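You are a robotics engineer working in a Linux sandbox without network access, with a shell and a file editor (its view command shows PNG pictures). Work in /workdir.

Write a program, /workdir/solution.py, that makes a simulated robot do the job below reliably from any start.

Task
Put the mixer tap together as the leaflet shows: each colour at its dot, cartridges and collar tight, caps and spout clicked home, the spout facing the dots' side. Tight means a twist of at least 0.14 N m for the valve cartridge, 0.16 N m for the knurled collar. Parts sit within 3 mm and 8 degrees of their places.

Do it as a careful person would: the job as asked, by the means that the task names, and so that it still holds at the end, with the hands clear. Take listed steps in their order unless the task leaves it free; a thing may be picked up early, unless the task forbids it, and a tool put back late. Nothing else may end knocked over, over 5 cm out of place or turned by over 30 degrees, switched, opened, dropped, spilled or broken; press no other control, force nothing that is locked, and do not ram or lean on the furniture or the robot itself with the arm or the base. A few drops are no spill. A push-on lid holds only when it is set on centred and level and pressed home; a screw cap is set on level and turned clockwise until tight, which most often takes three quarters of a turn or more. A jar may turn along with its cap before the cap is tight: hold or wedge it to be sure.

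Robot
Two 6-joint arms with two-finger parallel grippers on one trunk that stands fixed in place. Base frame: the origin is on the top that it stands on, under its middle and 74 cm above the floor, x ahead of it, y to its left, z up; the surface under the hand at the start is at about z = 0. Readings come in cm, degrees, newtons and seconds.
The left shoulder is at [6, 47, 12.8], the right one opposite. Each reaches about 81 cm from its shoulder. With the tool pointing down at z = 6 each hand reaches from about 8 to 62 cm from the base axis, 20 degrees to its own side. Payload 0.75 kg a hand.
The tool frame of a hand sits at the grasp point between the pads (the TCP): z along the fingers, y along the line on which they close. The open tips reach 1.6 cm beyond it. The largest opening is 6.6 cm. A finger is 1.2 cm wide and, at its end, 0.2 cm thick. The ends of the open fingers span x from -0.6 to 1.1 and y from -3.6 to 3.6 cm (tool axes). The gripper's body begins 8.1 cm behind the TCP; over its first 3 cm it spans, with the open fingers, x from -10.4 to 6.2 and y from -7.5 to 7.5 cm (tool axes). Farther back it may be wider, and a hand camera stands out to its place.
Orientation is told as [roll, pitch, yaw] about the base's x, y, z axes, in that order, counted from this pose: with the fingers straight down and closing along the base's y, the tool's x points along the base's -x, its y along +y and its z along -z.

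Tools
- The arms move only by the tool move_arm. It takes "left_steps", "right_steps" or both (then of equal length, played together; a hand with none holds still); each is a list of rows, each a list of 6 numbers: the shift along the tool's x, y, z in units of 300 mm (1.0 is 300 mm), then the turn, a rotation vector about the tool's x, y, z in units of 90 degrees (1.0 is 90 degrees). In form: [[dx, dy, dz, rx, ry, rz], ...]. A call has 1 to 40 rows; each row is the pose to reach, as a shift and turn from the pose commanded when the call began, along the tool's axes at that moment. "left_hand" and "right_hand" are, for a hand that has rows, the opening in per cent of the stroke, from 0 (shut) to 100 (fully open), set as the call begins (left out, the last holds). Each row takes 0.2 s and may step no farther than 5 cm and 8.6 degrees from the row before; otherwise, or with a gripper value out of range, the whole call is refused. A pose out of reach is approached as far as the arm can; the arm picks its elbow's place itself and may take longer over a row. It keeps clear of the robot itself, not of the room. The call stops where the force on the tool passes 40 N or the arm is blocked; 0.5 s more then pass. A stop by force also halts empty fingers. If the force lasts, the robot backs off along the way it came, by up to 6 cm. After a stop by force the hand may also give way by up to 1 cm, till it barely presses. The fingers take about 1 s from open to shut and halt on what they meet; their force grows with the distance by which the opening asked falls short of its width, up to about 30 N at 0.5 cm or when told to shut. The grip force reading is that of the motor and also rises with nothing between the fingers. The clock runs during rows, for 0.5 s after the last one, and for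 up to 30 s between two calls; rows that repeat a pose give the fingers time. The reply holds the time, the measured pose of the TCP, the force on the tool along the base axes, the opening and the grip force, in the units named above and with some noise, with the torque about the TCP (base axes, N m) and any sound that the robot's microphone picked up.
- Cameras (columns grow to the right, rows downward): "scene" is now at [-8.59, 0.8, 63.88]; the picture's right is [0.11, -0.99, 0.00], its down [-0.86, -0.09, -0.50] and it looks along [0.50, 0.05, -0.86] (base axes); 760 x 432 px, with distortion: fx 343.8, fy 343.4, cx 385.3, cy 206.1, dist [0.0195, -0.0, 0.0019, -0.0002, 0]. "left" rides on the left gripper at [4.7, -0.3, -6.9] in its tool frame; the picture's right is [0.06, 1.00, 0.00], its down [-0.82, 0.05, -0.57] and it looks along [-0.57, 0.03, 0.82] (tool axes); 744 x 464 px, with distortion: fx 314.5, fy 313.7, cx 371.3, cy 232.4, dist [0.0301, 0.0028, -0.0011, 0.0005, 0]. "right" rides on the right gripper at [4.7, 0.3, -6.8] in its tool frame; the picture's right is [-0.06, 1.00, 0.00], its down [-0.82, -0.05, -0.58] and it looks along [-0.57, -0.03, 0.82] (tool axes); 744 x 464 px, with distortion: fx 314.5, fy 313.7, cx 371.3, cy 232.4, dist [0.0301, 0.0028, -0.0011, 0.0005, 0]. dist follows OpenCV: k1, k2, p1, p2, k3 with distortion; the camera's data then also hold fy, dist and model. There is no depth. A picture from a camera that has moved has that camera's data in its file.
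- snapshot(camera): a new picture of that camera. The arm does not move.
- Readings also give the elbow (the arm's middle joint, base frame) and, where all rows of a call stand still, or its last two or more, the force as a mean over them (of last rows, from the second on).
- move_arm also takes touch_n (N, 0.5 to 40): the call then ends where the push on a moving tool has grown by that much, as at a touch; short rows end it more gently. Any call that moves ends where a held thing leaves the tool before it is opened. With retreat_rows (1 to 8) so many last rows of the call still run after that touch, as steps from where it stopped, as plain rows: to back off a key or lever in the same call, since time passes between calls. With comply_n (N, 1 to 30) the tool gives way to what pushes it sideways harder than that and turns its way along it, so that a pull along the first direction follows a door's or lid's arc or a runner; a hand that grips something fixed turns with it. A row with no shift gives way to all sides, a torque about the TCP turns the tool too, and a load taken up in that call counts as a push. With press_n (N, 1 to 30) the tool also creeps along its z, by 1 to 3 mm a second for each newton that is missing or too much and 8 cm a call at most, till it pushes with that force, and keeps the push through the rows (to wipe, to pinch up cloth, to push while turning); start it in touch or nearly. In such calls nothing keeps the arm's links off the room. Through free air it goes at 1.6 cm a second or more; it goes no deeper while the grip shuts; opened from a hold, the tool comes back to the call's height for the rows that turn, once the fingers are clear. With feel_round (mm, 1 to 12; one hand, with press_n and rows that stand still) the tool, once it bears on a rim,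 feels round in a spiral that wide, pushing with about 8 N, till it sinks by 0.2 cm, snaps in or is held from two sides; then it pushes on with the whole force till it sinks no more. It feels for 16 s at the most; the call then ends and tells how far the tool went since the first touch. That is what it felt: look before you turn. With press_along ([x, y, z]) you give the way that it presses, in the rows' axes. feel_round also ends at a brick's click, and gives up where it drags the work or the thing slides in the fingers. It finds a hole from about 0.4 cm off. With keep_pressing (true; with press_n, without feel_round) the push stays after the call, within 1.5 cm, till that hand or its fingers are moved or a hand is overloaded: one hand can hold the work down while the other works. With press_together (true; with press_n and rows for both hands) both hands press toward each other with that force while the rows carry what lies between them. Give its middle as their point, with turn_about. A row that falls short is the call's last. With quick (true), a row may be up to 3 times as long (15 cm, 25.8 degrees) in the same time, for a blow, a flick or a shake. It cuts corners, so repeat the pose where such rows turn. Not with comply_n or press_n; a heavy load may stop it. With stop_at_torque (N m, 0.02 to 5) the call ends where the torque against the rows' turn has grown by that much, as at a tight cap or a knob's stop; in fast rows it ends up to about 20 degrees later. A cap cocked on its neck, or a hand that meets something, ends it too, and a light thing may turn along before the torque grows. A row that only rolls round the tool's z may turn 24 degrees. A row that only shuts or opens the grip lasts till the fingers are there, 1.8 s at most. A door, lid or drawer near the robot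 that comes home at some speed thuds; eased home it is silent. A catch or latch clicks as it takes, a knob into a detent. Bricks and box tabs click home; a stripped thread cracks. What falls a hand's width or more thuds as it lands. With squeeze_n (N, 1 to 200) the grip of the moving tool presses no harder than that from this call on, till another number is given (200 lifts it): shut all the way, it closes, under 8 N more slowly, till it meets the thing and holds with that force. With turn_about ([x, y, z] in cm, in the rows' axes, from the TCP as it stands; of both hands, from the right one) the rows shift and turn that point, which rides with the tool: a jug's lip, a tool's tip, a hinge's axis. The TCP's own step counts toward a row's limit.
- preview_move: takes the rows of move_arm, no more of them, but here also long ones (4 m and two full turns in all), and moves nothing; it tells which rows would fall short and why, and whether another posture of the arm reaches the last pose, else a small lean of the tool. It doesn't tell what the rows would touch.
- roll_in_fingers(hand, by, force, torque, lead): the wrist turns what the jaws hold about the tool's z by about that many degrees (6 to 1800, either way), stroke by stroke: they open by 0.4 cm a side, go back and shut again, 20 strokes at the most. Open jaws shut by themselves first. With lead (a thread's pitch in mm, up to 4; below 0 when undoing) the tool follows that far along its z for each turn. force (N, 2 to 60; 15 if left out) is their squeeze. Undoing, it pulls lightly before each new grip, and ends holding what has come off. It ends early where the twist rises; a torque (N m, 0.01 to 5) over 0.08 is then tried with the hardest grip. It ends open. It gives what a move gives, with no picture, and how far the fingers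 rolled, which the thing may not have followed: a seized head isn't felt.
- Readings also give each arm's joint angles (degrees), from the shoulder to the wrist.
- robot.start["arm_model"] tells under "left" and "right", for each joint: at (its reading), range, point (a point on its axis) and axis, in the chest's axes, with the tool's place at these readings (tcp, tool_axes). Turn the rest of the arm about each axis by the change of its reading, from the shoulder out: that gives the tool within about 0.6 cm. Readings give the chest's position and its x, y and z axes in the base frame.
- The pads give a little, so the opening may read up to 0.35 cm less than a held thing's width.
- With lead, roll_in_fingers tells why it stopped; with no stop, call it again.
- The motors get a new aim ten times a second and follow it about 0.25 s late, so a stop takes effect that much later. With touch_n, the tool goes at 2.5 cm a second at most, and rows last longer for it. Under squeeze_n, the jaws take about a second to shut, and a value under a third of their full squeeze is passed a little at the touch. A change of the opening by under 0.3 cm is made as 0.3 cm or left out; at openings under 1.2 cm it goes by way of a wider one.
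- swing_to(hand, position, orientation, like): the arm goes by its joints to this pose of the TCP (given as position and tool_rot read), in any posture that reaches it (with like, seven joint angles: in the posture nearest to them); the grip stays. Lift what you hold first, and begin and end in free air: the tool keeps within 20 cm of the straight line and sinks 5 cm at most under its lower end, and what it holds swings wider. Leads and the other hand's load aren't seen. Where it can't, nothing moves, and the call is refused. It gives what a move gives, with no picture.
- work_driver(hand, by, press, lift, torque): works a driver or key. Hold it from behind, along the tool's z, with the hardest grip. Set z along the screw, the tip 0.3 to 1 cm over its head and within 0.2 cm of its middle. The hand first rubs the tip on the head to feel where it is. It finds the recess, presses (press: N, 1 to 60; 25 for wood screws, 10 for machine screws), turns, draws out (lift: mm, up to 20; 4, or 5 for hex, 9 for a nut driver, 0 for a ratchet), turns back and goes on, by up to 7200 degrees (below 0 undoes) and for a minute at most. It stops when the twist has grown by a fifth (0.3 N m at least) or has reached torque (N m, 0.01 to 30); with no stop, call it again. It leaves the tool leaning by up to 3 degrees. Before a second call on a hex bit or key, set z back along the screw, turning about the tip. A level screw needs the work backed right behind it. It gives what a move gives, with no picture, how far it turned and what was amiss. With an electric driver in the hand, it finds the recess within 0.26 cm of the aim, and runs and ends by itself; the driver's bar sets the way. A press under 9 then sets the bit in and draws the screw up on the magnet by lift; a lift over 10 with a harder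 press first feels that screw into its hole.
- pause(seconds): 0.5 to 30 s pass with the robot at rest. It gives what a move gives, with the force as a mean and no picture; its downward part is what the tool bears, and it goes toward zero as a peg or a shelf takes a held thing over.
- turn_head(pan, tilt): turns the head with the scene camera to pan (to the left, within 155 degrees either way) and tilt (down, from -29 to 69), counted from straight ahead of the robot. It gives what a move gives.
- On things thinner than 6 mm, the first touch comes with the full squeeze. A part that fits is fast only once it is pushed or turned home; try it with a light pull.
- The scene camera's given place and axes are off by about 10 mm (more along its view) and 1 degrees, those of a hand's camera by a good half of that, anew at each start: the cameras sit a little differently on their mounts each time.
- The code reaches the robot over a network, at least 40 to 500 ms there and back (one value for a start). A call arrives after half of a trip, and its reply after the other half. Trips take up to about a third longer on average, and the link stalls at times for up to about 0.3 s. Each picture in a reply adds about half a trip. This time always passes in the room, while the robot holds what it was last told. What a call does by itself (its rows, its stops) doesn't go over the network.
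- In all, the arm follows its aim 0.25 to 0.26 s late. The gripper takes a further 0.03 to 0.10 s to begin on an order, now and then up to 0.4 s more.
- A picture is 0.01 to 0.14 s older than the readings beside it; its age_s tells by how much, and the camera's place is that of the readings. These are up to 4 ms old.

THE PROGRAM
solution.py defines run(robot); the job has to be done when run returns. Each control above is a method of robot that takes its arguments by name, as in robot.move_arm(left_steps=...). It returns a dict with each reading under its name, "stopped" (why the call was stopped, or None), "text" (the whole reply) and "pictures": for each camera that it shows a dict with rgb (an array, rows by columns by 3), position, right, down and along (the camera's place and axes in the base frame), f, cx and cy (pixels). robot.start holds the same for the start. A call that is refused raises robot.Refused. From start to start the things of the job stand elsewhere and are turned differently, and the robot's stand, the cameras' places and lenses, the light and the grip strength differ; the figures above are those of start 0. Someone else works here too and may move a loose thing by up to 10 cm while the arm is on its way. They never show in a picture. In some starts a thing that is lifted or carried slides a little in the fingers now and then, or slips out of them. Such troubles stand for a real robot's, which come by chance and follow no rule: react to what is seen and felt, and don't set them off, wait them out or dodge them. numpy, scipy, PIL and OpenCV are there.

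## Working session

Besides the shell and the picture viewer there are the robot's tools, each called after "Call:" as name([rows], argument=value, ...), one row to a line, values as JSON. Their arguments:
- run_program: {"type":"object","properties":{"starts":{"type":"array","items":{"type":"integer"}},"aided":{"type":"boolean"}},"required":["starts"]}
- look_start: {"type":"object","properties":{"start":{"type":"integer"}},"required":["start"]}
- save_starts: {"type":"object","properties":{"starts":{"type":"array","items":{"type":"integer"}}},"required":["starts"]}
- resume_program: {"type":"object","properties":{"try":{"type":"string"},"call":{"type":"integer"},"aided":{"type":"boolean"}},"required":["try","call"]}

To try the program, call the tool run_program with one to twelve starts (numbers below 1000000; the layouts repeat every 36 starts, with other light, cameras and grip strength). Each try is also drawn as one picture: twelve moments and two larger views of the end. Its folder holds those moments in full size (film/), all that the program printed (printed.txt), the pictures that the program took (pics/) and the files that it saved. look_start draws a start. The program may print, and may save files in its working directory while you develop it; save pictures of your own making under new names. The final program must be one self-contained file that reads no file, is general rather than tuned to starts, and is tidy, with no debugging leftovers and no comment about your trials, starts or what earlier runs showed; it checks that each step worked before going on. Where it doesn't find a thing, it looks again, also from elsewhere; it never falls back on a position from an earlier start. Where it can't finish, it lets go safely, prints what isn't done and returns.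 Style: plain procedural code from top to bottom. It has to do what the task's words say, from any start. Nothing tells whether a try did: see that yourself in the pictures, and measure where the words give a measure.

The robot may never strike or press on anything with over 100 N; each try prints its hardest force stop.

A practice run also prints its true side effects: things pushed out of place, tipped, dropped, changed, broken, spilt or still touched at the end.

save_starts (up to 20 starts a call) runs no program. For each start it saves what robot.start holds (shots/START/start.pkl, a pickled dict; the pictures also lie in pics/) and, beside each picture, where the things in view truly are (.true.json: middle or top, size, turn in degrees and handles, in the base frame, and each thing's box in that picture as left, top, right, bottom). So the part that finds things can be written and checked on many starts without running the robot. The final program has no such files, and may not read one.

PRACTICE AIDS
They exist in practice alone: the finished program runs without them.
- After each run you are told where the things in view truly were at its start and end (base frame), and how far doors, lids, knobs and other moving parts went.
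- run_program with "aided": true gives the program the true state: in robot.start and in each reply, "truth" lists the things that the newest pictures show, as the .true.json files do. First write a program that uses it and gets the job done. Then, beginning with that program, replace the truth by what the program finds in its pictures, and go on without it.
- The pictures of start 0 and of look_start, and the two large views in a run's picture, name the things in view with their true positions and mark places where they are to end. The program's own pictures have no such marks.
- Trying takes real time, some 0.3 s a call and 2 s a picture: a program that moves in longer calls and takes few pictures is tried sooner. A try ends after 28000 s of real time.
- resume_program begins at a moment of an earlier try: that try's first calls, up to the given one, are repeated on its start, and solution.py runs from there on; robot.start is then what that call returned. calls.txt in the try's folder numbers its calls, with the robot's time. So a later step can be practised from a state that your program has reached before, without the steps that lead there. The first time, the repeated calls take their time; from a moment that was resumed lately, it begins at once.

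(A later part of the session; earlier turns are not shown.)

View /workdir/tmp/m.png

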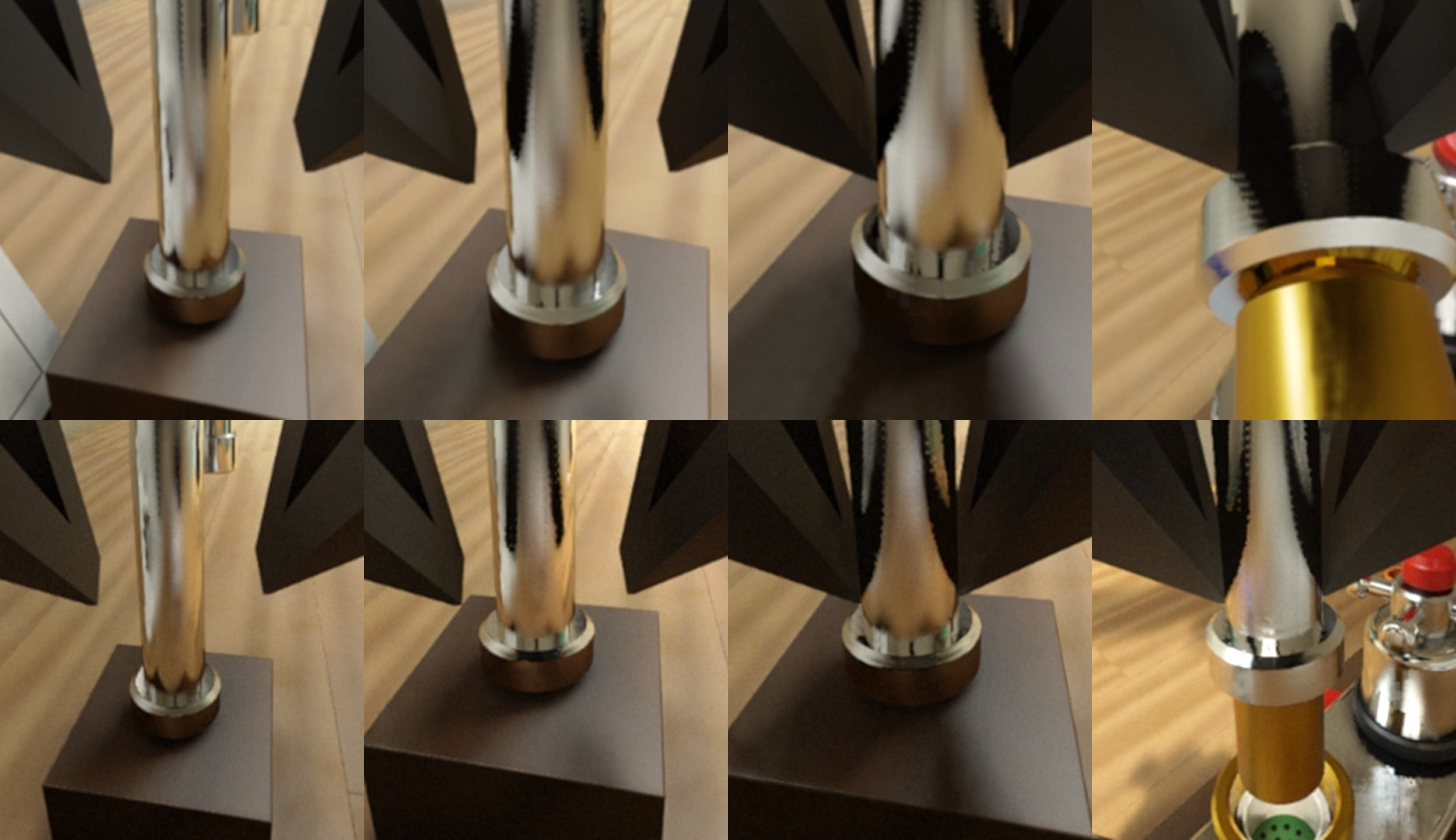

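```bash
cd /workdir; ls; ls src exp; wc -l src/*.py exp/dbg.py; cat build.sh; cat src/a_base.py
```

```text
__pycache__
ba.py
build.sh
dev.py
exp
fing.py
fing2.py
fr.py
geo.py
kin.py
lg.py
lm.py
meas.py
mkcal.py
pics
runs
shots
show_ba.py
showlog.py
solution.py
src
start0
t1.py
t2.py
t3.py
t4.py
t5.py
tmp
tools_mont.py
exp:
cal0.py
dbg.py
e3.py
e4.py
e5.py
e6.py
e7.py
e8.py
lib.py
m1.py
m10.py
m11.py
m12.py
m13.py
m14.py
m15.py
m2.py
m3.py
m4.py
m5.py
m6.py
m7.py
m8.py
m9.py
mv.py
x.py

src:
a_base.py
b_calib.py
c_shapes.py
d_find.py
e_move.py
e_plan.py
f_job.py
  118 src/a_base.py
  182 src/b_calib.py
  182 src/c_shapes.py
  188 src/d_find.py
   93 src/e_move.py
  231 src/e_plan.py
  350 src/f_job.py
   40 exp/dbg.py
 1384 total
cd /workdir; cat src/[a-y]_*.py exp/dbg.py $1 > solution.py; python3 -m py_compile solution.py
import cv2
import numpy as np
from scipy.optimize import least_squares
from scipy.sparse import coo_matrix
from scipy.sparse.csgraph import connected_components
from scipy.spatial import cKDTree
from scipy.spatial.transform import Rotation

# ---------------------------------------------------------------- arm geometry (cm, degrees)

SIDE = {'left': -1, 'right': 1}
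UPPER_ARM, FOREARM, HAND_LENGTH, ELBOW_BEND = 30.585, 30.0, 19.97, 11.23
JOINT_LOW = np.array([-60, -100, 24, -150, 12, -170])
JOINT_HIGH = np.array([74.5, 67, 168, 150, 122, 170])
FULL_OPENING = 6.6
DOWN = np.diag([-1.0, 1.0, -1.0])
UP = np.array([0.0, 0.0, 1.0])
ARM = {}


def turn(axis, degrees):
    """Rotation matrices about the x, y or z axis (0, 1, 2)."""
    angle = np.radians(degrees)
    i, j = (axis + 1) % 3, (axis + 2) % 3
    R = np.zeros(np.shape(angle) + (3, 3))
    R[..., axis, axis] = 1
    R[..., i, i] = R[..., j, j] = np.cos(angle)
    R[..., j, i] = np.sin(angle)
    R[..., i, j] = -np.sin(angle)
    return R


def frame(R=np.eye(3), p=(0, 0, 0)):
    T = np.zeros(np.broadcast_shapes(np.shape(R)[:-2], np.shape(p)[:-1]) + (4, 4))
    T[..., :3, :3], T[..., :3, 3], T[..., 3, 3] = R, p, 1
    return T


def twist(v):
    """The frame given by a shift and a rotation vector."""
    return frame(Rotation.from_rotvec(v[3:6], degrees=True).as_matrix(), v[:3])


def rotvec(R):
    return Rotation.from_matrix(R[..., :3, :3]).as_rotvec(degrees=True)


def carry(T, points):
    return points @ np.swapaxes(T[..., :3, :3], -1, -2) + T[..., None, :3, 3]


def shifted(T, shift):
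    return frame(p=shift) @ T


def length(v):
    return np.linalg.norm(v, axis=-1)


def wrap(degrees, period=360):
    return (degrees + period / 2) % period - period / 2


def heading_of(T):
    return np.degrees(np.arctan2(T[..., 1, 0], T[..., 0, 0]))


def tip_frame(p, heading, pitch=0.0):
    """Fingertips at p, closing level and across the heading; a negative pitch leans them along it."""
    return frame(turn(2, heading) @ turn(1, pitch) @ DOWN, p)


def shoulder(hand):
    return np.array([6.0, -47.0 * SIDE[hand], 12.8])


def forward(hand, q):
    """Tool frame and elbow for the joint angles q."""
    s = SIDE[hand]
    plane = turn(2, s * q[..., 0])
    fore = plane @ turn(1, q[..., 1] + q[..., 2])
    R = fore @ turn(2, s * q[..., 3]) @ turn(1, q[..., 4]) @ turn(2, s * q[..., 5])
    elbow = shoulder(hand) + UPPER_ARM * (plane @ turn(1, q[..., 1] + ELBOW_BEND))[..., 2]
    return frame(R, elbow + FOREARM * fore[..., 2] + HAND_LENGTH * R[..., 2]), elbow


def inverse(hand, T):
    """Joint angles for tool frames, elbow up; what lies beyond reach gets a stretched elbow."""
    s = SIDE[hand]
    wrist = T[..., :3, 3] - HAND_LENGTH * T[..., :3, 2] - shoulder(hand)
    heading = np.degrees(np.arctan2(wrist[..., 1], wrist[..., 0]))
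    bend = np.arccos(np.clip((length(wrist) ** 2 - UPPER_ARM ** 2 - FOREARM ** 2) / (2 * UPPER_ARM * FOREARM), -1, 1))
    lean = np.degrees(np.arctan2(length(wrist[..., :2]), wrist[..., 2])
                      - np.arctan2(FOREARM * np.sin(bend), UPPER_ARM + FOREARM * np.cos(bend)))
    bend = np.degrees(bend)
    M = np.swapaxes(turn(2, heading) @ turn(1, lean + bend), -1, -2) @ T[..., :3, :3]
    return np.stack([s * heading, lean - ELBOW_BEND, bend + ELBOW_BEND,
                     s * np.degrees(np.arctan2(M[..., 1, 2], M[..., 0, 2])),
                     np.degrees(np.arccos(np.clip(M[..., 2, 2], -1, 1))),
                     s * np.degrees(np.arctan2(M[..., 2, 1], -M[..., 2, 0]))], -1)


def flange(hand, q):
    """Where the tool truly is for the joint readings q."""
    return ARM[hand]['base'] @ forward(hand, q + ARM[hand]['offset'])[0]


def tips(hand, q=None):
    return flange(hand, ARM[hand]['q'] if q is None else q) @ ARM[hand]['tips']


def joints_for(hand, T):
    arm = ARM[hand]
    return inverse(hand, np.linalg.inv(arm['base']) @ T @ np.linalg.inv(arm['tips'])) - arm['offset']


def in_range(q, spare=0.0):
    return ((q > JOINT_LOW + spare) & (q < JOINT_HIGH - spare)).all(-1)
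```

```bash
cd /workdir; cat src/e_move.py src/f_job.py
```

```text
# ---------------------------------------------------------------- moving

def read_tool(hand, reply):
    R = Rotation.from_euler('xyz', reply[hand + '_tool_rot'], degrees=True).as_matrix() @ DOWN
    return frame(R, reply[hand + '_position'])


def take_readings(hand, reply):
    arm = ARM[hand]
    arm['q'] = inverse(hand, read_tool(hand, reply))
    arm['width'] = reply[hand + '_gripper_width']
    arm['force'], arm['torque'] = np.array(reply[hand + '_ft_force']), np.array(reply[hand + '_wrist_torque'])
    arm['heard'] += ''.join(line for line in reply['text'].splitlines() if line.startswith('heard'))


def send(robot, hand, steps, **options):
    """One call of move_arm. Returns whether it ran to its end."""
    reply = robot.move_arm(**{hand + '_steps': steps}, **options)
    take_readings(hand, reply)
    if reply['stopped'] or 'out of reach' in reply['text']:
        note('STOP', hand, [l for l in reply['text'].splitlines() if not l.startswith(('left_', 'right_', 'time', 'chest', 'head'))])  # DEBUG
        ARM[hand]['command'] = ARM[hand]['q'].copy()
        return False
    return True


def drive(robot, hand, aims, **options):
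    """Send the motors through these joint angles, in rows of a size that the robot takes."""
    commands = [ARM[hand]['command']]
    for aim in list(aims) + [aims[-1]]:
        old, new = forward(hand, np.array([commands[-1], aim]))[0]
        rows = int(max(length(new[:3, 3] - old[:3, 3]) / 4.2, length(rotvec(new @ np.linalg.inv(old))) / 7.6)) + 1
        commands += list(np.linspace(commands[-1], aim, rows + 1)[1:])
    poses = forward(hand, np.array(commands))[0]
    for first in range(0, len(poses) - 1, 40):
        steps = np.linalg.inv(poses[first]) @ poses[first + 1:first + 41]
        if not send(robot, hand, np.c_[steps[:, :3, 3] / 30, rotvec(steps) / 90].tolist(), **options):
            return False
    ARM[hand]['command'] = commands[-1]
    return True


def follow(robot, hand, path, learn=True, **options):
    """Run through joint angles. Each motor's aim leads its joint by the joint's sag and friction, which are learnt."""
    arm = ARM[hand]
    at, way, lead, aims = arm['q'].copy(), np.zeros(6), arm['command'] - arm['q'], []
    for q in path:
        moves = np.abs(q - at) > 0.03
        way, at = np.where(moves, np.sign(q - at), way), np.where(moves, q, at)
        lead = np.where(way != 0, arm['sag'] + way * arm['friction'], lead)
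        aims.append(at + lead)
    if not drive(robot, hand, aims, **options):
        return False
    if learn:
        error = np.clip(at - arm['q'], -0.7, 0.7) * (way != 0)
        arm['sag'] += 0.7 * error
        arm['friction'] = np.clip(arm['friction'] + 0.12 * error * way, 0.05, 1.2)
    return True


def straight(hand, start, goal, step):
    """Joint angles along the straight way between two fingertip frames."""
    move = np.r_[goal[:3, 3] - start[:3, 3], rotvec(goal @ np.linalg.inv(start))]
    share = np.linspace(0, 1, int(max(length(move[:3]) / step, length(move[3:]) / 6)) + 2)[1:, None]
    R = Rotation.from_rotvec(share * move[3:], degrees=True).as_matrix() @ start[:3, :3]
    return joints_for(hand, frame(R, start[:3, 3] + share * move[:3]))


def sweep(start, goal, step=6.0):
    return np.linspace(start, goal, int(np.abs(goal - start).max() / step) + 2)[1:]


def slide(robot, hand, goal, step=0.6, **options):
    """Move straight. The shoulder sticks and slips, so the forearm's roll takes over its smallest moves."""
    path = straight(hand, tips(hand), goal, step)
    spared = path[:, 0] - ARM[hand]['q'][0]
    if np.abs(spared).max() < 0.25:
        shoulder_way, roll_way = tips(hand, path[-1] + 0.01 * np.eye(6)[[0, 3]])[:, :3, 3] - goal[:3, 3]
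        path[:, 0] -= spared
        path[:, 3] += spared * (shoulder_way @ roll_way) / (roll_way @ roll_way)
    return follow(robot, hand, path, **options)


def jaws(robot, hand, width, squeeze=200):
    return send(robot, hand, [[0] * 6], squeeze_n=squeeze, **{hand + '_hand': 100 * min(width / FULL_OPENING, 1)})


def aloft(hand, reach, bearing, height, heading, pitch):
    """Joint angles for a pose that is told from the shoulder, alike for both arms."""
    place = shoulder(hand) * [1, 1, 0] + reach * turn(2, SIDE[hand] * bearing)[:, 0] + height * UP
    return joints_for(hand, tip_frame(place, SIDE[hand] * (bearing + heading), pitch))


# ---------------------------------------------------------------- the job

PARKED = (24, 8, 22, 0, 0)
LOOKOUTS = [PARKED, (33, 20, 20, -30, 15), (44, 15, 23, 0, -5), (42, 40, 22, 10, -10), (44, 60, 21, -10, 0),
            (38, 68, 20, -40, -10), (38, 55, 20, -100, -10), (32, 30, 20, -120, 0), (30, 45, 21, -50, 25),
            (28, 40, 20, 50, -25), (36, 64, 20, 65, 10), (27, 62, 20, 150, 0), (36, 10, 20, 150, -10)]
WAYPOINTS = [(40, 55, 17, 0, 0), (36, 25, 19, 0, 0)]
WORKING_HEADING, HOVER, LIFT, ENTRY, RELAY_COST = 45, 5.0, 3.0, 0.9, 4.0

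# For each part: the fingertips' height over its foot, its width there and the squeeze; then the height of its foot
# as it meets what it goes onto, as it is let go, and at home.
PARTS = {name: dict(zip(('tip', 'width', 'squeeze', 'over', 'release', 'home'), values)) for name, values in {
    'seat seal': (0.42, 1.8, 5, 6.4, 6.15, 4.4), 'red cartridge': (1.35, 2.7, 20, 6.4, 5.75, 5.7),
    'blue cartridge': (1.35, 2.7, 20, 6.4, 5.75, 5.7), 'base ring': (0.27, 4.6, 10, 11.0, 4.6, 4.4),
    'shroud': (2.0, 4.0, 12, 11.0, 5.4, 5.2), 'handle': (0.9, 2.2, 15, 11.0, 8.75, 8.6),
    'red cap': (0.4, 1.8, 25, 11.0, 10.5, 10.4), 'blue cap': (0.4, 1.8, 25, 11.0, 10.5, 10.4),
    'strainer': (0.42, 2.5, 8, 7.4, 7.15, 4.4), 'bush': (0.9, 2.5, 8, 7.4, 6.65, 5.2),
    'spout seal': (0.42, 2.5, 0, 7.4, 7.15, 6.6), 'collar': (0.6, 4.4, 15, 7.4, 6.75, 6.7),
    'spout': (4.8, 1.8, 30, 7.8, 5.6, 5.4)}.items()}
LEAFLET = [('seat seal', 'red'), ('seat seal', 'blue'), ('red cartridge', 'red'), ('blue cartridge', 'blue'),
           ('base ring', 'red'), ('base ring', 'blue'), ('shroud', 'red'), ('shroud', 'blue'),
           ('handle', 'red'), ('handle', 'blue'), ('red cap', 'red'), ('blue cap', 'blue'),
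           ('strainer', 'middle'), ('bush', 'middle'), ('spout seal', 'middle'), ('collar', 'middle'), ('spout', 'middle')]


def begin(robot):
    for hand in SIDE:
        mount = np.linalg.inv(read_tool(hand, robot.start)) @ stated_pose(robot.start['pictures'][hand])
        ARM[hand] = {'base': np.eye(4), 'offset': np.zeros(6), 'tips': frame(p=[0.38, 0, 1.6]), 'heard': '',
                     'stated mount': mount, 'mount': mount, 'sag': np.array([0, -0.5, -0.3, 0, -0.1, 0]),
                     'friction': np.array([0.2, 0.55, 0.43, 0.2, 0.25, 0.2]), 'load': None}
        take_readings(hand, robot.start)
        ARM[hand]['command'] = ARM[hand]['q'].copy()
        follow(robot, hand, sweep(ARM[hand]['q'], aloft(hand, *PARKED)))


def survey(robot):
    """Pictures of the whole table by both hands, from above everything that stands on it."""
    views = []
    for hand in SIDE:
        for lookout in LOOKOUTS:
            follow(robot, hand, sweep(ARM[hand]['q'], aloft(hand, *lookout)))
            views.append(look(robot, hand))
        follow(robot, hand, sweep(ARM[hand]['q'], aloft(hand, *PARKED)))
    return views


def travel(robot, hand, goal):
    """Go through free air to the joint angles, with the other arm parked."""
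    for other in SIDE:
        if other != hand and np.abs(ARM[other]['q'] - aloft(other, *PARKED)).max() > 3:
            go(robot, other, aloft(other, *PARKED))
    return go(robot, hand, goal)


def go(robot, hand, goal):
    arm, load = ARM[hand], ARM[hand]['load']
    points = carry(load['held'], skin(SHAPES[load['name']], 0.8)) if load else np.zeros((0, 3))
    corners, tightness = route(hand, goal, arm['width'], obstacles(load), points)
    note('  route', hand, len(corners), '%.1f' % tightness, np.array([tips(hand, q)[2, 3] for q in corners]))  # DEBUG
    for corner in corners:
        if np.abs(corner - arm['q']).max() > 0.8 and not follow(robot, hand, sweep(arm['q'], corner)):
            return False
    return True


def measure_seats(robot):
    """Where each arm finds each boss that it can work on, seen from close by and turned as it will work there."""
    WORLD['seats'] = {}
    for hand in SIDE:
        for boss, y in sorted(WORLD['bosses'].items(), key=lambda item: SIDE[hand] * item[1]):
            seat, heading = WORLD['tap'] @ frame(p=[0, y, 0]), heading_of(WORLD['tap']) + SIDE[hand] * WORKING_HEADING
            frames = tip_frame(seat[:3, 3] + [[0, 0, 11.5], [0, 0, 9]], heading) @ frame(p=[[0, 0, 0], [0, 0, 0]])
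            frames[0] = frames[0] @ frame(p=[0, 3.5 * SIDE[hand], 0])
            if np.isfinite(strain(hand, np.r_[frames, shifted(frames[1:], 2.5 * UP)]).max()):
                views = []
                for T in frames:
                    travel(robot, hand, joints_for(hand, T))
                    views.append(look(robot, hand))
                    log('seat', views[-1], boss=boss)  # DEBUG
                pose, score = fit(SHAPES[boss + ' boss'], seat, views, sliding(0.9) + [[0, 0, 0.5, 0, 0, 0]], 0.12, rounds=4)
                note('seat', hand, boss, (pose - seat)[:3, 3], '%.2f' % score)  # DEBUG
                if score > 0.15:
                    WORLD['seats'][hand, boss] = pose


def locate(thing, view, reach):
    """Measure a thing on the table from close by. Returns whether it is still there."""
    name, upright = thing['name'], thing['pose'][2, 2] > 0.7
    shape = SHAPES[name]
    turns = 8 * reach * (name in ('handle', 'spout') or not upright)
    pose, score = fit(shape, thing['pose'], [view], sliding(reach, turns), 0.12, rounds=3)
    note('  locate', (pose - thing['pose'])[:3, 3], '%.2f' % score)  # DEBUG
    log('locate', view, name=name, pose=pose)  # DEBUG
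    if score > 0.3 * TYPICAL_LIKENESS[name]:
        thing['pose'] = pose
    return score > 0.3 * TYPICAL_LIKENESS[name]


def check_load(robot, hand):
    """Measure how the thing sits in the fingers. Returns whether it is still held."""
    load, view = ARM[hand]['load'], look(robot, hand)
    shape = SHAPES['spigot' if load['name'] == 'spout' else load['name']]
    pose, score = fit(shape, tips(hand) @ load['held'], [view], sliding(0.4), 0.08)
    held = np.linalg.inv(tips(hand)) @ pose
    note('  in hand', (held - load['held'])[:3, 3], '%.2f' % score, 'w', ARM[hand]['width'])  # DEBUG
    log('held', view, name=load['name'], pose=pose)  # DEBUG
    if score > 0.3 * TYPICAL_LIKENESS[load['name']]:
        load['held'] = held
    return view


def grasp(robot, thing, move):
    """Go to the thing and close the fingers on it. Returns whether they hold it."""
    hand, grip, squeeze = move['hand'], move['grip'], PARTS[thing['name']]['squeeze']
    thing['pose'] = thing['pose'] @ move['turn']
    jaws(robot, hand, grip['opening'])
    if not travel(robot, hand, joints_for(hand, backed(thing['pose'] @ grip['T'], HOVER))):
        return False
    for reach, back in ((1.5, 2.2), (0.4, 0.7)):
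        if not locate(thing, look(robot, hand), reach):
            thing['lost'] = True
            return False
        if not slide(robot, hand, backed(thing['pose'] @ grip['T'], back)):
            return False
    if not slide(robot, hand, thing['pose'] @ grip['T'], 0.35, learn=False):
        return False
    note('  at', (np.linalg.inv(thing['pose'] @ grip['T']) @ tips(hand))[:3, 3])  # DEBUG
    jaws(robot, hand, 0, squeeze) if squeeze else jaws(robot, hand, grip['width'] - 0.2)
    note('  shut', ARM[hand]['width'])  # DEBUG
    if abs(ARM[hand]['width'] + 0.12 - grip['width']) > 0.4:
        return False
    thing['held'] = np.linalg.inv(tips(hand)) @ thing['pose']
    thing['held'][1, 3] -= (thing['held'] @ grip['T'])[1, 3]
    thing['failed'], ARM[hand]['load'] = [], thing
    return True


def lift(robot, hand):
    check_load(robot, hand)  # DEBUG
    return slide(robot, hand, shifted(tips(hand), (LIFT + (ARM[hand]['load']['name'] == 'spout')) * UP))


def let_go(robot, hand, back):
    """Open the fingers a little and draw back along them."""
    load, ARM[hand]['load'] = ARM[hand]['load'], None
    if load:
        load['pose'] = tips(hand) @ load['held']
    jaws(robot, hand, ARM[hand]['width'] + 1.0)
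    slide(robot, hand, backed(tips(hand), back))


def set_down(robot, hand, place):
    load = ARM[hand]['load']
    if not travel(robot, hand, joints_for(hand, shifted(place, LIFT * UP) @ np.linalg.inv(load['held']))):
        return False
    check_load(robot, hand)
    for height in (0.8, 0.03):
        slide(robot, hand, shifted(place, height * UP) @ np.linalg.inv(load['held']), 0.4, learn=height > 0.5)
    let_go(robot, hand, HOVER)
    load['pose'] = place
    return True


def relax(robot, hand):
    drive(robot, hand, [ARM[hand]['q'] + ARM[hand]['sag']])


def press_home(robot, hand):
    """Push straight down, step by step, till it clicks."""
    arm, start = ARM[hand], tips(hand)
    arm['heard'], resting = '', arm['force'][2]
    for depth in np.arange(0.3, 3, 0.3):
        follow(robot, hand, [joints_for(hand, shifted(start, -depth * UP))], learn=False)
        note('  press', '%.1f' % depth, (tips(hand) - start)[:3, 3], arm['force'], arm['torque'], arm['command'] - arm['q'] - arm['sag'], arm['heard'], arm['q'])  # DEBUG
        if 'snap' in arm['heard'] or arm['force'][2] > 28:
            break
    relax(robot, hand)
    return 'snap' in arm['heard']


def insert(robot, hand, boss, angle):
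    """Bring the thing in the hand down onto its boss and let it go there."""
    load = ARM[hand]['load']
    part, seat = PARTS[load['name']], WORLD['seats'].get((hand, boss), WORLD['tap']) @ yawed(angle)

    def at(height):
        return shifted(seat, height * UP) @ np.linalg.inv(load['held'])
    if not travel(robot, hand, joints_for(hand, at(part['over'] + ENTRY + 0.6))):
        return False
    view = check_load(robot, hand)
    if load['name'] == 'spout':
        spout, home = moved(SHAPES['spout'] + SHAPES['spigot'], tips(hand) @ load['held']), PARTS['collar']['home'] - 0.5
        collar, score = fit(SHAPES['collar'], shifted(seat, home * UP), [view], sliding(0.6), 0.08, spout)
        note('  collar', (collar - seat)[:2, 3], '%.2f' % score)  # DEBUG
        seat = shifted(collar, -home * UP)
    entry = part['over'] + ENTRY
    for height in [entry, part['over'] + 0.3] + list(np.arange(part['release'], part['over'] - 0.5, 1.3)[::-1]):
        if not slide(robot, hand, at(height), 0.35, learn=height > part['over']):
            return False
        note('  down %.2f' % height, (tips(hand) - at(height))[:3, 3], ARM[hand]['force'], truth_of(robot, hand, load))  # DEBUG
    if part['release'] > part['over'] - 0.5:
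        slide(robot, hand, at(part['release']), 0.35, learn=False)
        note('  down', (tips(hand) - at(part['release']))[:3, 3], ARM[hand]['force'], truth_of(robot, hand, load))  # DEBUG
    if 'cap' in load['name']:
        press_home(robot, hand)
    let_go(robot, hand, max(entry - part['release'], 3))
    load['pose'] = shifted(seat, part['home'] * UP)
    log('placed', look(robot, hand), name=load['name'], pose=load['pose'], boss=boss)  # DEBUG
    note('  placed', truth_of(robot, hand, load, False))  # DEBUG
    return True


def tighten(robot, hand, thing, boss):
    """Screw a thing down by quarter turns of the wrist, till the twist shows that it is tight."""
    arm, seat, part = ARM[hand], WORLD['seats'][hand, boss], PARTS[thing['name']]
    heading = heading_of(seat) + SIDE[hand] * 90 + 45
    hold = tip_frame(seat[:3, 3] + 6.9 * UP, heading) @ frame(p=arm['tips'][:3, 3] * [1, 1, 0])
    roll, turned, twist = np.eye(6)[5] * SIDE[hand], 0, 0
    jaws(robot, hand, part['width'] + 0.9)
    travel(robot, hand, joints_for(hand, backed(hold, 3.5)))
    for back in (2, 0.7, 0):
        slide(robot, hand, backed(hold, back))
    start, twists = arm['command'], []
    while turned < 1800 and twist < 0.25:
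        jaws(robot, hand, 0, 19 if thing['name'] == 'collar' else 25)
        for angle in (30, 60, 90):
            drive(robot, hand, [start + angle * roll])
            turned, twist = turned + 30, arm['torque'][2]
            twists.append(twist)  # DEBUG
            if twist >= 0.25:
                break
        drive(robot, hand, [arm['command'] - 15 * max(twist - 0.05, 0) * roll])
        jaws(robot, hand, part['width'] + 0.8)
        drive(robot, hand, [start])
    slide(robot, hand, backed(tips(hand), 4.5))
    thing['pose'] = shifted(thing['pose'], -0.5 * UP)
    note('  screwed', turned, np.array(twists))  # DEBUG
    log('screwed', look(robot, hand), name=thing['name'], pose=thing['pose'], boss=boss)  # DEBUG
    note('  placed', truth_of(robot, hand, thing, False))  # DEBUG
    return twist >= 0.25


def finish_spout(robot, spout):
    """Turn the spout toward the dots, in as many grips as that takes, and then click it home."""
    clicked = False
    for _ in range(7):
        angle = wrap(heading_of(WORLD['tap']) + 180 - heading_of(spout['pose']))
        if clicked and abs(angle) < 4:
            return True
        move = plan_swivel(spout, angle)
        if move is None:
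            return False
        hand = move['hand']
        note('swivel', hand, '%.0f of %.0f' % (move['angle'], angle), 'cost %.1f' % move['cost'], describe(spout['pose'] @ move['grip']['T']))  # DEBUG
        if grasp(robot, spout, move):
            last = move['angle'] == angle
            angle = wrap(heading_of(WORLD['tap']) + 180 - heading_of(spout['pose'])) if last else move['angle']
            frames = shifted(spout['pose'], 0.15 * UP) @ yawed(np.linspace(0, angle, int(abs(angle) / 2.5) + 2)) @ np.linalg.inv(spout['pose']) @ tips(hand)
            follow(robot, hand, joints_for(hand, frames), learn=False)
            note('  turned', (tips(hand) - frames[-1])[:3, 3], ARM[hand]['force'])  # DEBUG
            clicked = last and press_home(robot, hand)
            relax(robot, hand)
            spout['pose'] = spout['pose'] @ yawed(angle)
        pose = spout['pose']
        let_go(robot, hand, HOVER)
        spout['pose'] = pose
        locate(spout, look(robot, hand), 0.8)
        note('  placed', truth_of(robot, hand, spout, False))  # DEBUG
    return False


def search(robot, thing):
    """Look for a thing that is no longer where it was, first round that place, then everywhere."""
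    others = [other for other in WORLD['things'] if other is not thing]
    spot, views = thing['pose'][:3, 3] * [1, 1, 0], []

    def off_sight(choice):
        camera = flange(choice[0], choice[1]) @ ARM[choice[0]]['mount']
        sight = spot - camera[:3, 3]
        return length(sight) * (3 - 2 * sight @ camera[:3, 2] / length(sight))
    choices = sorted([(hand, aloft(hand, *lookout)) for hand in SIDE for lookout in LOOKOUTS], key=off_sight)
    for group, radius in ((choices[:5], 14), (choices[5:], 200)):
        for hand, q in sorted(group, key=lambda choice: (choice[0], choice[1][5])):
            travel(robot, hand, q)
            views.append(look(robot, hand))
            log('search', views[-1], name=thing['name'], pose=thing['pose'])  # DEBUG
        found = find_things(views, [thing['name']], others, length(TABLE - spot) < radius)
        if found:
            note('  found again', (found[0]['pose'] - thing['pose'])[:3, 3])  # DEBUG
            thing.update(pose=found[0]['pose'], lost=False)
            return True
    return False


def install(robot, name, boss):
    """Fetch a part, by way of other places on the table if need be, and fit it. Returns whether that worked."""
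    loose = [thing for thing in WORLD['things'] if thing['name'] == name and not thing.get('fitted')]
    if not loose:
        return False
    thing = max(loose, key=lambda thing: (np.linalg.inv(WORLD['tap']) @ thing['pose'])[1, 3] * WORLD['bosses'][boss])
    for _ in range(8):
        if thing.get('lost') and not search(robot, thing):
            return False
        move = plan(thing, boss)
        if move is None:
            return False
        hand = move['hand']
        note(name, boss, hand, thing['pose'][:2, 3], 'cost %.1f' % move['cost'], describe(thing['pose'] @ move['turn'] @ move['grip']['T']), '' if move['place'] is None else ('relay', move['place'][:3, 3]))  # DEBUG
        if grasp(robot, thing, move) and lift(robot, hand):
            if move['place'] is not None:
                if set_down(robot, hand, move['place']):
                    continue
            elif insert(robot, hand, boss, move['angle']):
                thing['fitted'] = True
                if name == 'spout':
                    return finish_spout(robot, thing)
                return tighten(robot, hand, thing, boss) if 'cartridge' in name or name == 'collar' else True
            thing['lost'] = True
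        else:
            thing['failed'] = thing.get('failed', []) + [(hand, thing['pose'] @ move['grip']['T'])]
        note('  FAILED', tips(hand)[:3, 3], truth_of(robot, hand, thing))  # DEBUG
        let_go(robot, hand, 3)
    return False


def run(robot):
    begin(robot)
    views = survey(robot)
    calibrate(views)
    find_tap(views)
    find_rack(views)
    WORLD['things'] = find_things(views, [name for name, _ in LEAFLET])
    del views
    furnish()
    measure_seats(robot)
    checkpoint(robot, 0)  # DEBUG
    work(robot, 0)  # DEBUG


def work(robot, first):
    for step, (name, boss) in list(enumerate(LEAFLET))[first:]:
        if not install(robot, name, boss):
            print('Not done, from this step on:', name, 'at the', boss, 'boss')
            break
        checkpoint(robot, step + 1)  # DEBUG
    for hand in SIDE:
        go(robot, hand, aloft(hand, *PARKED))
```

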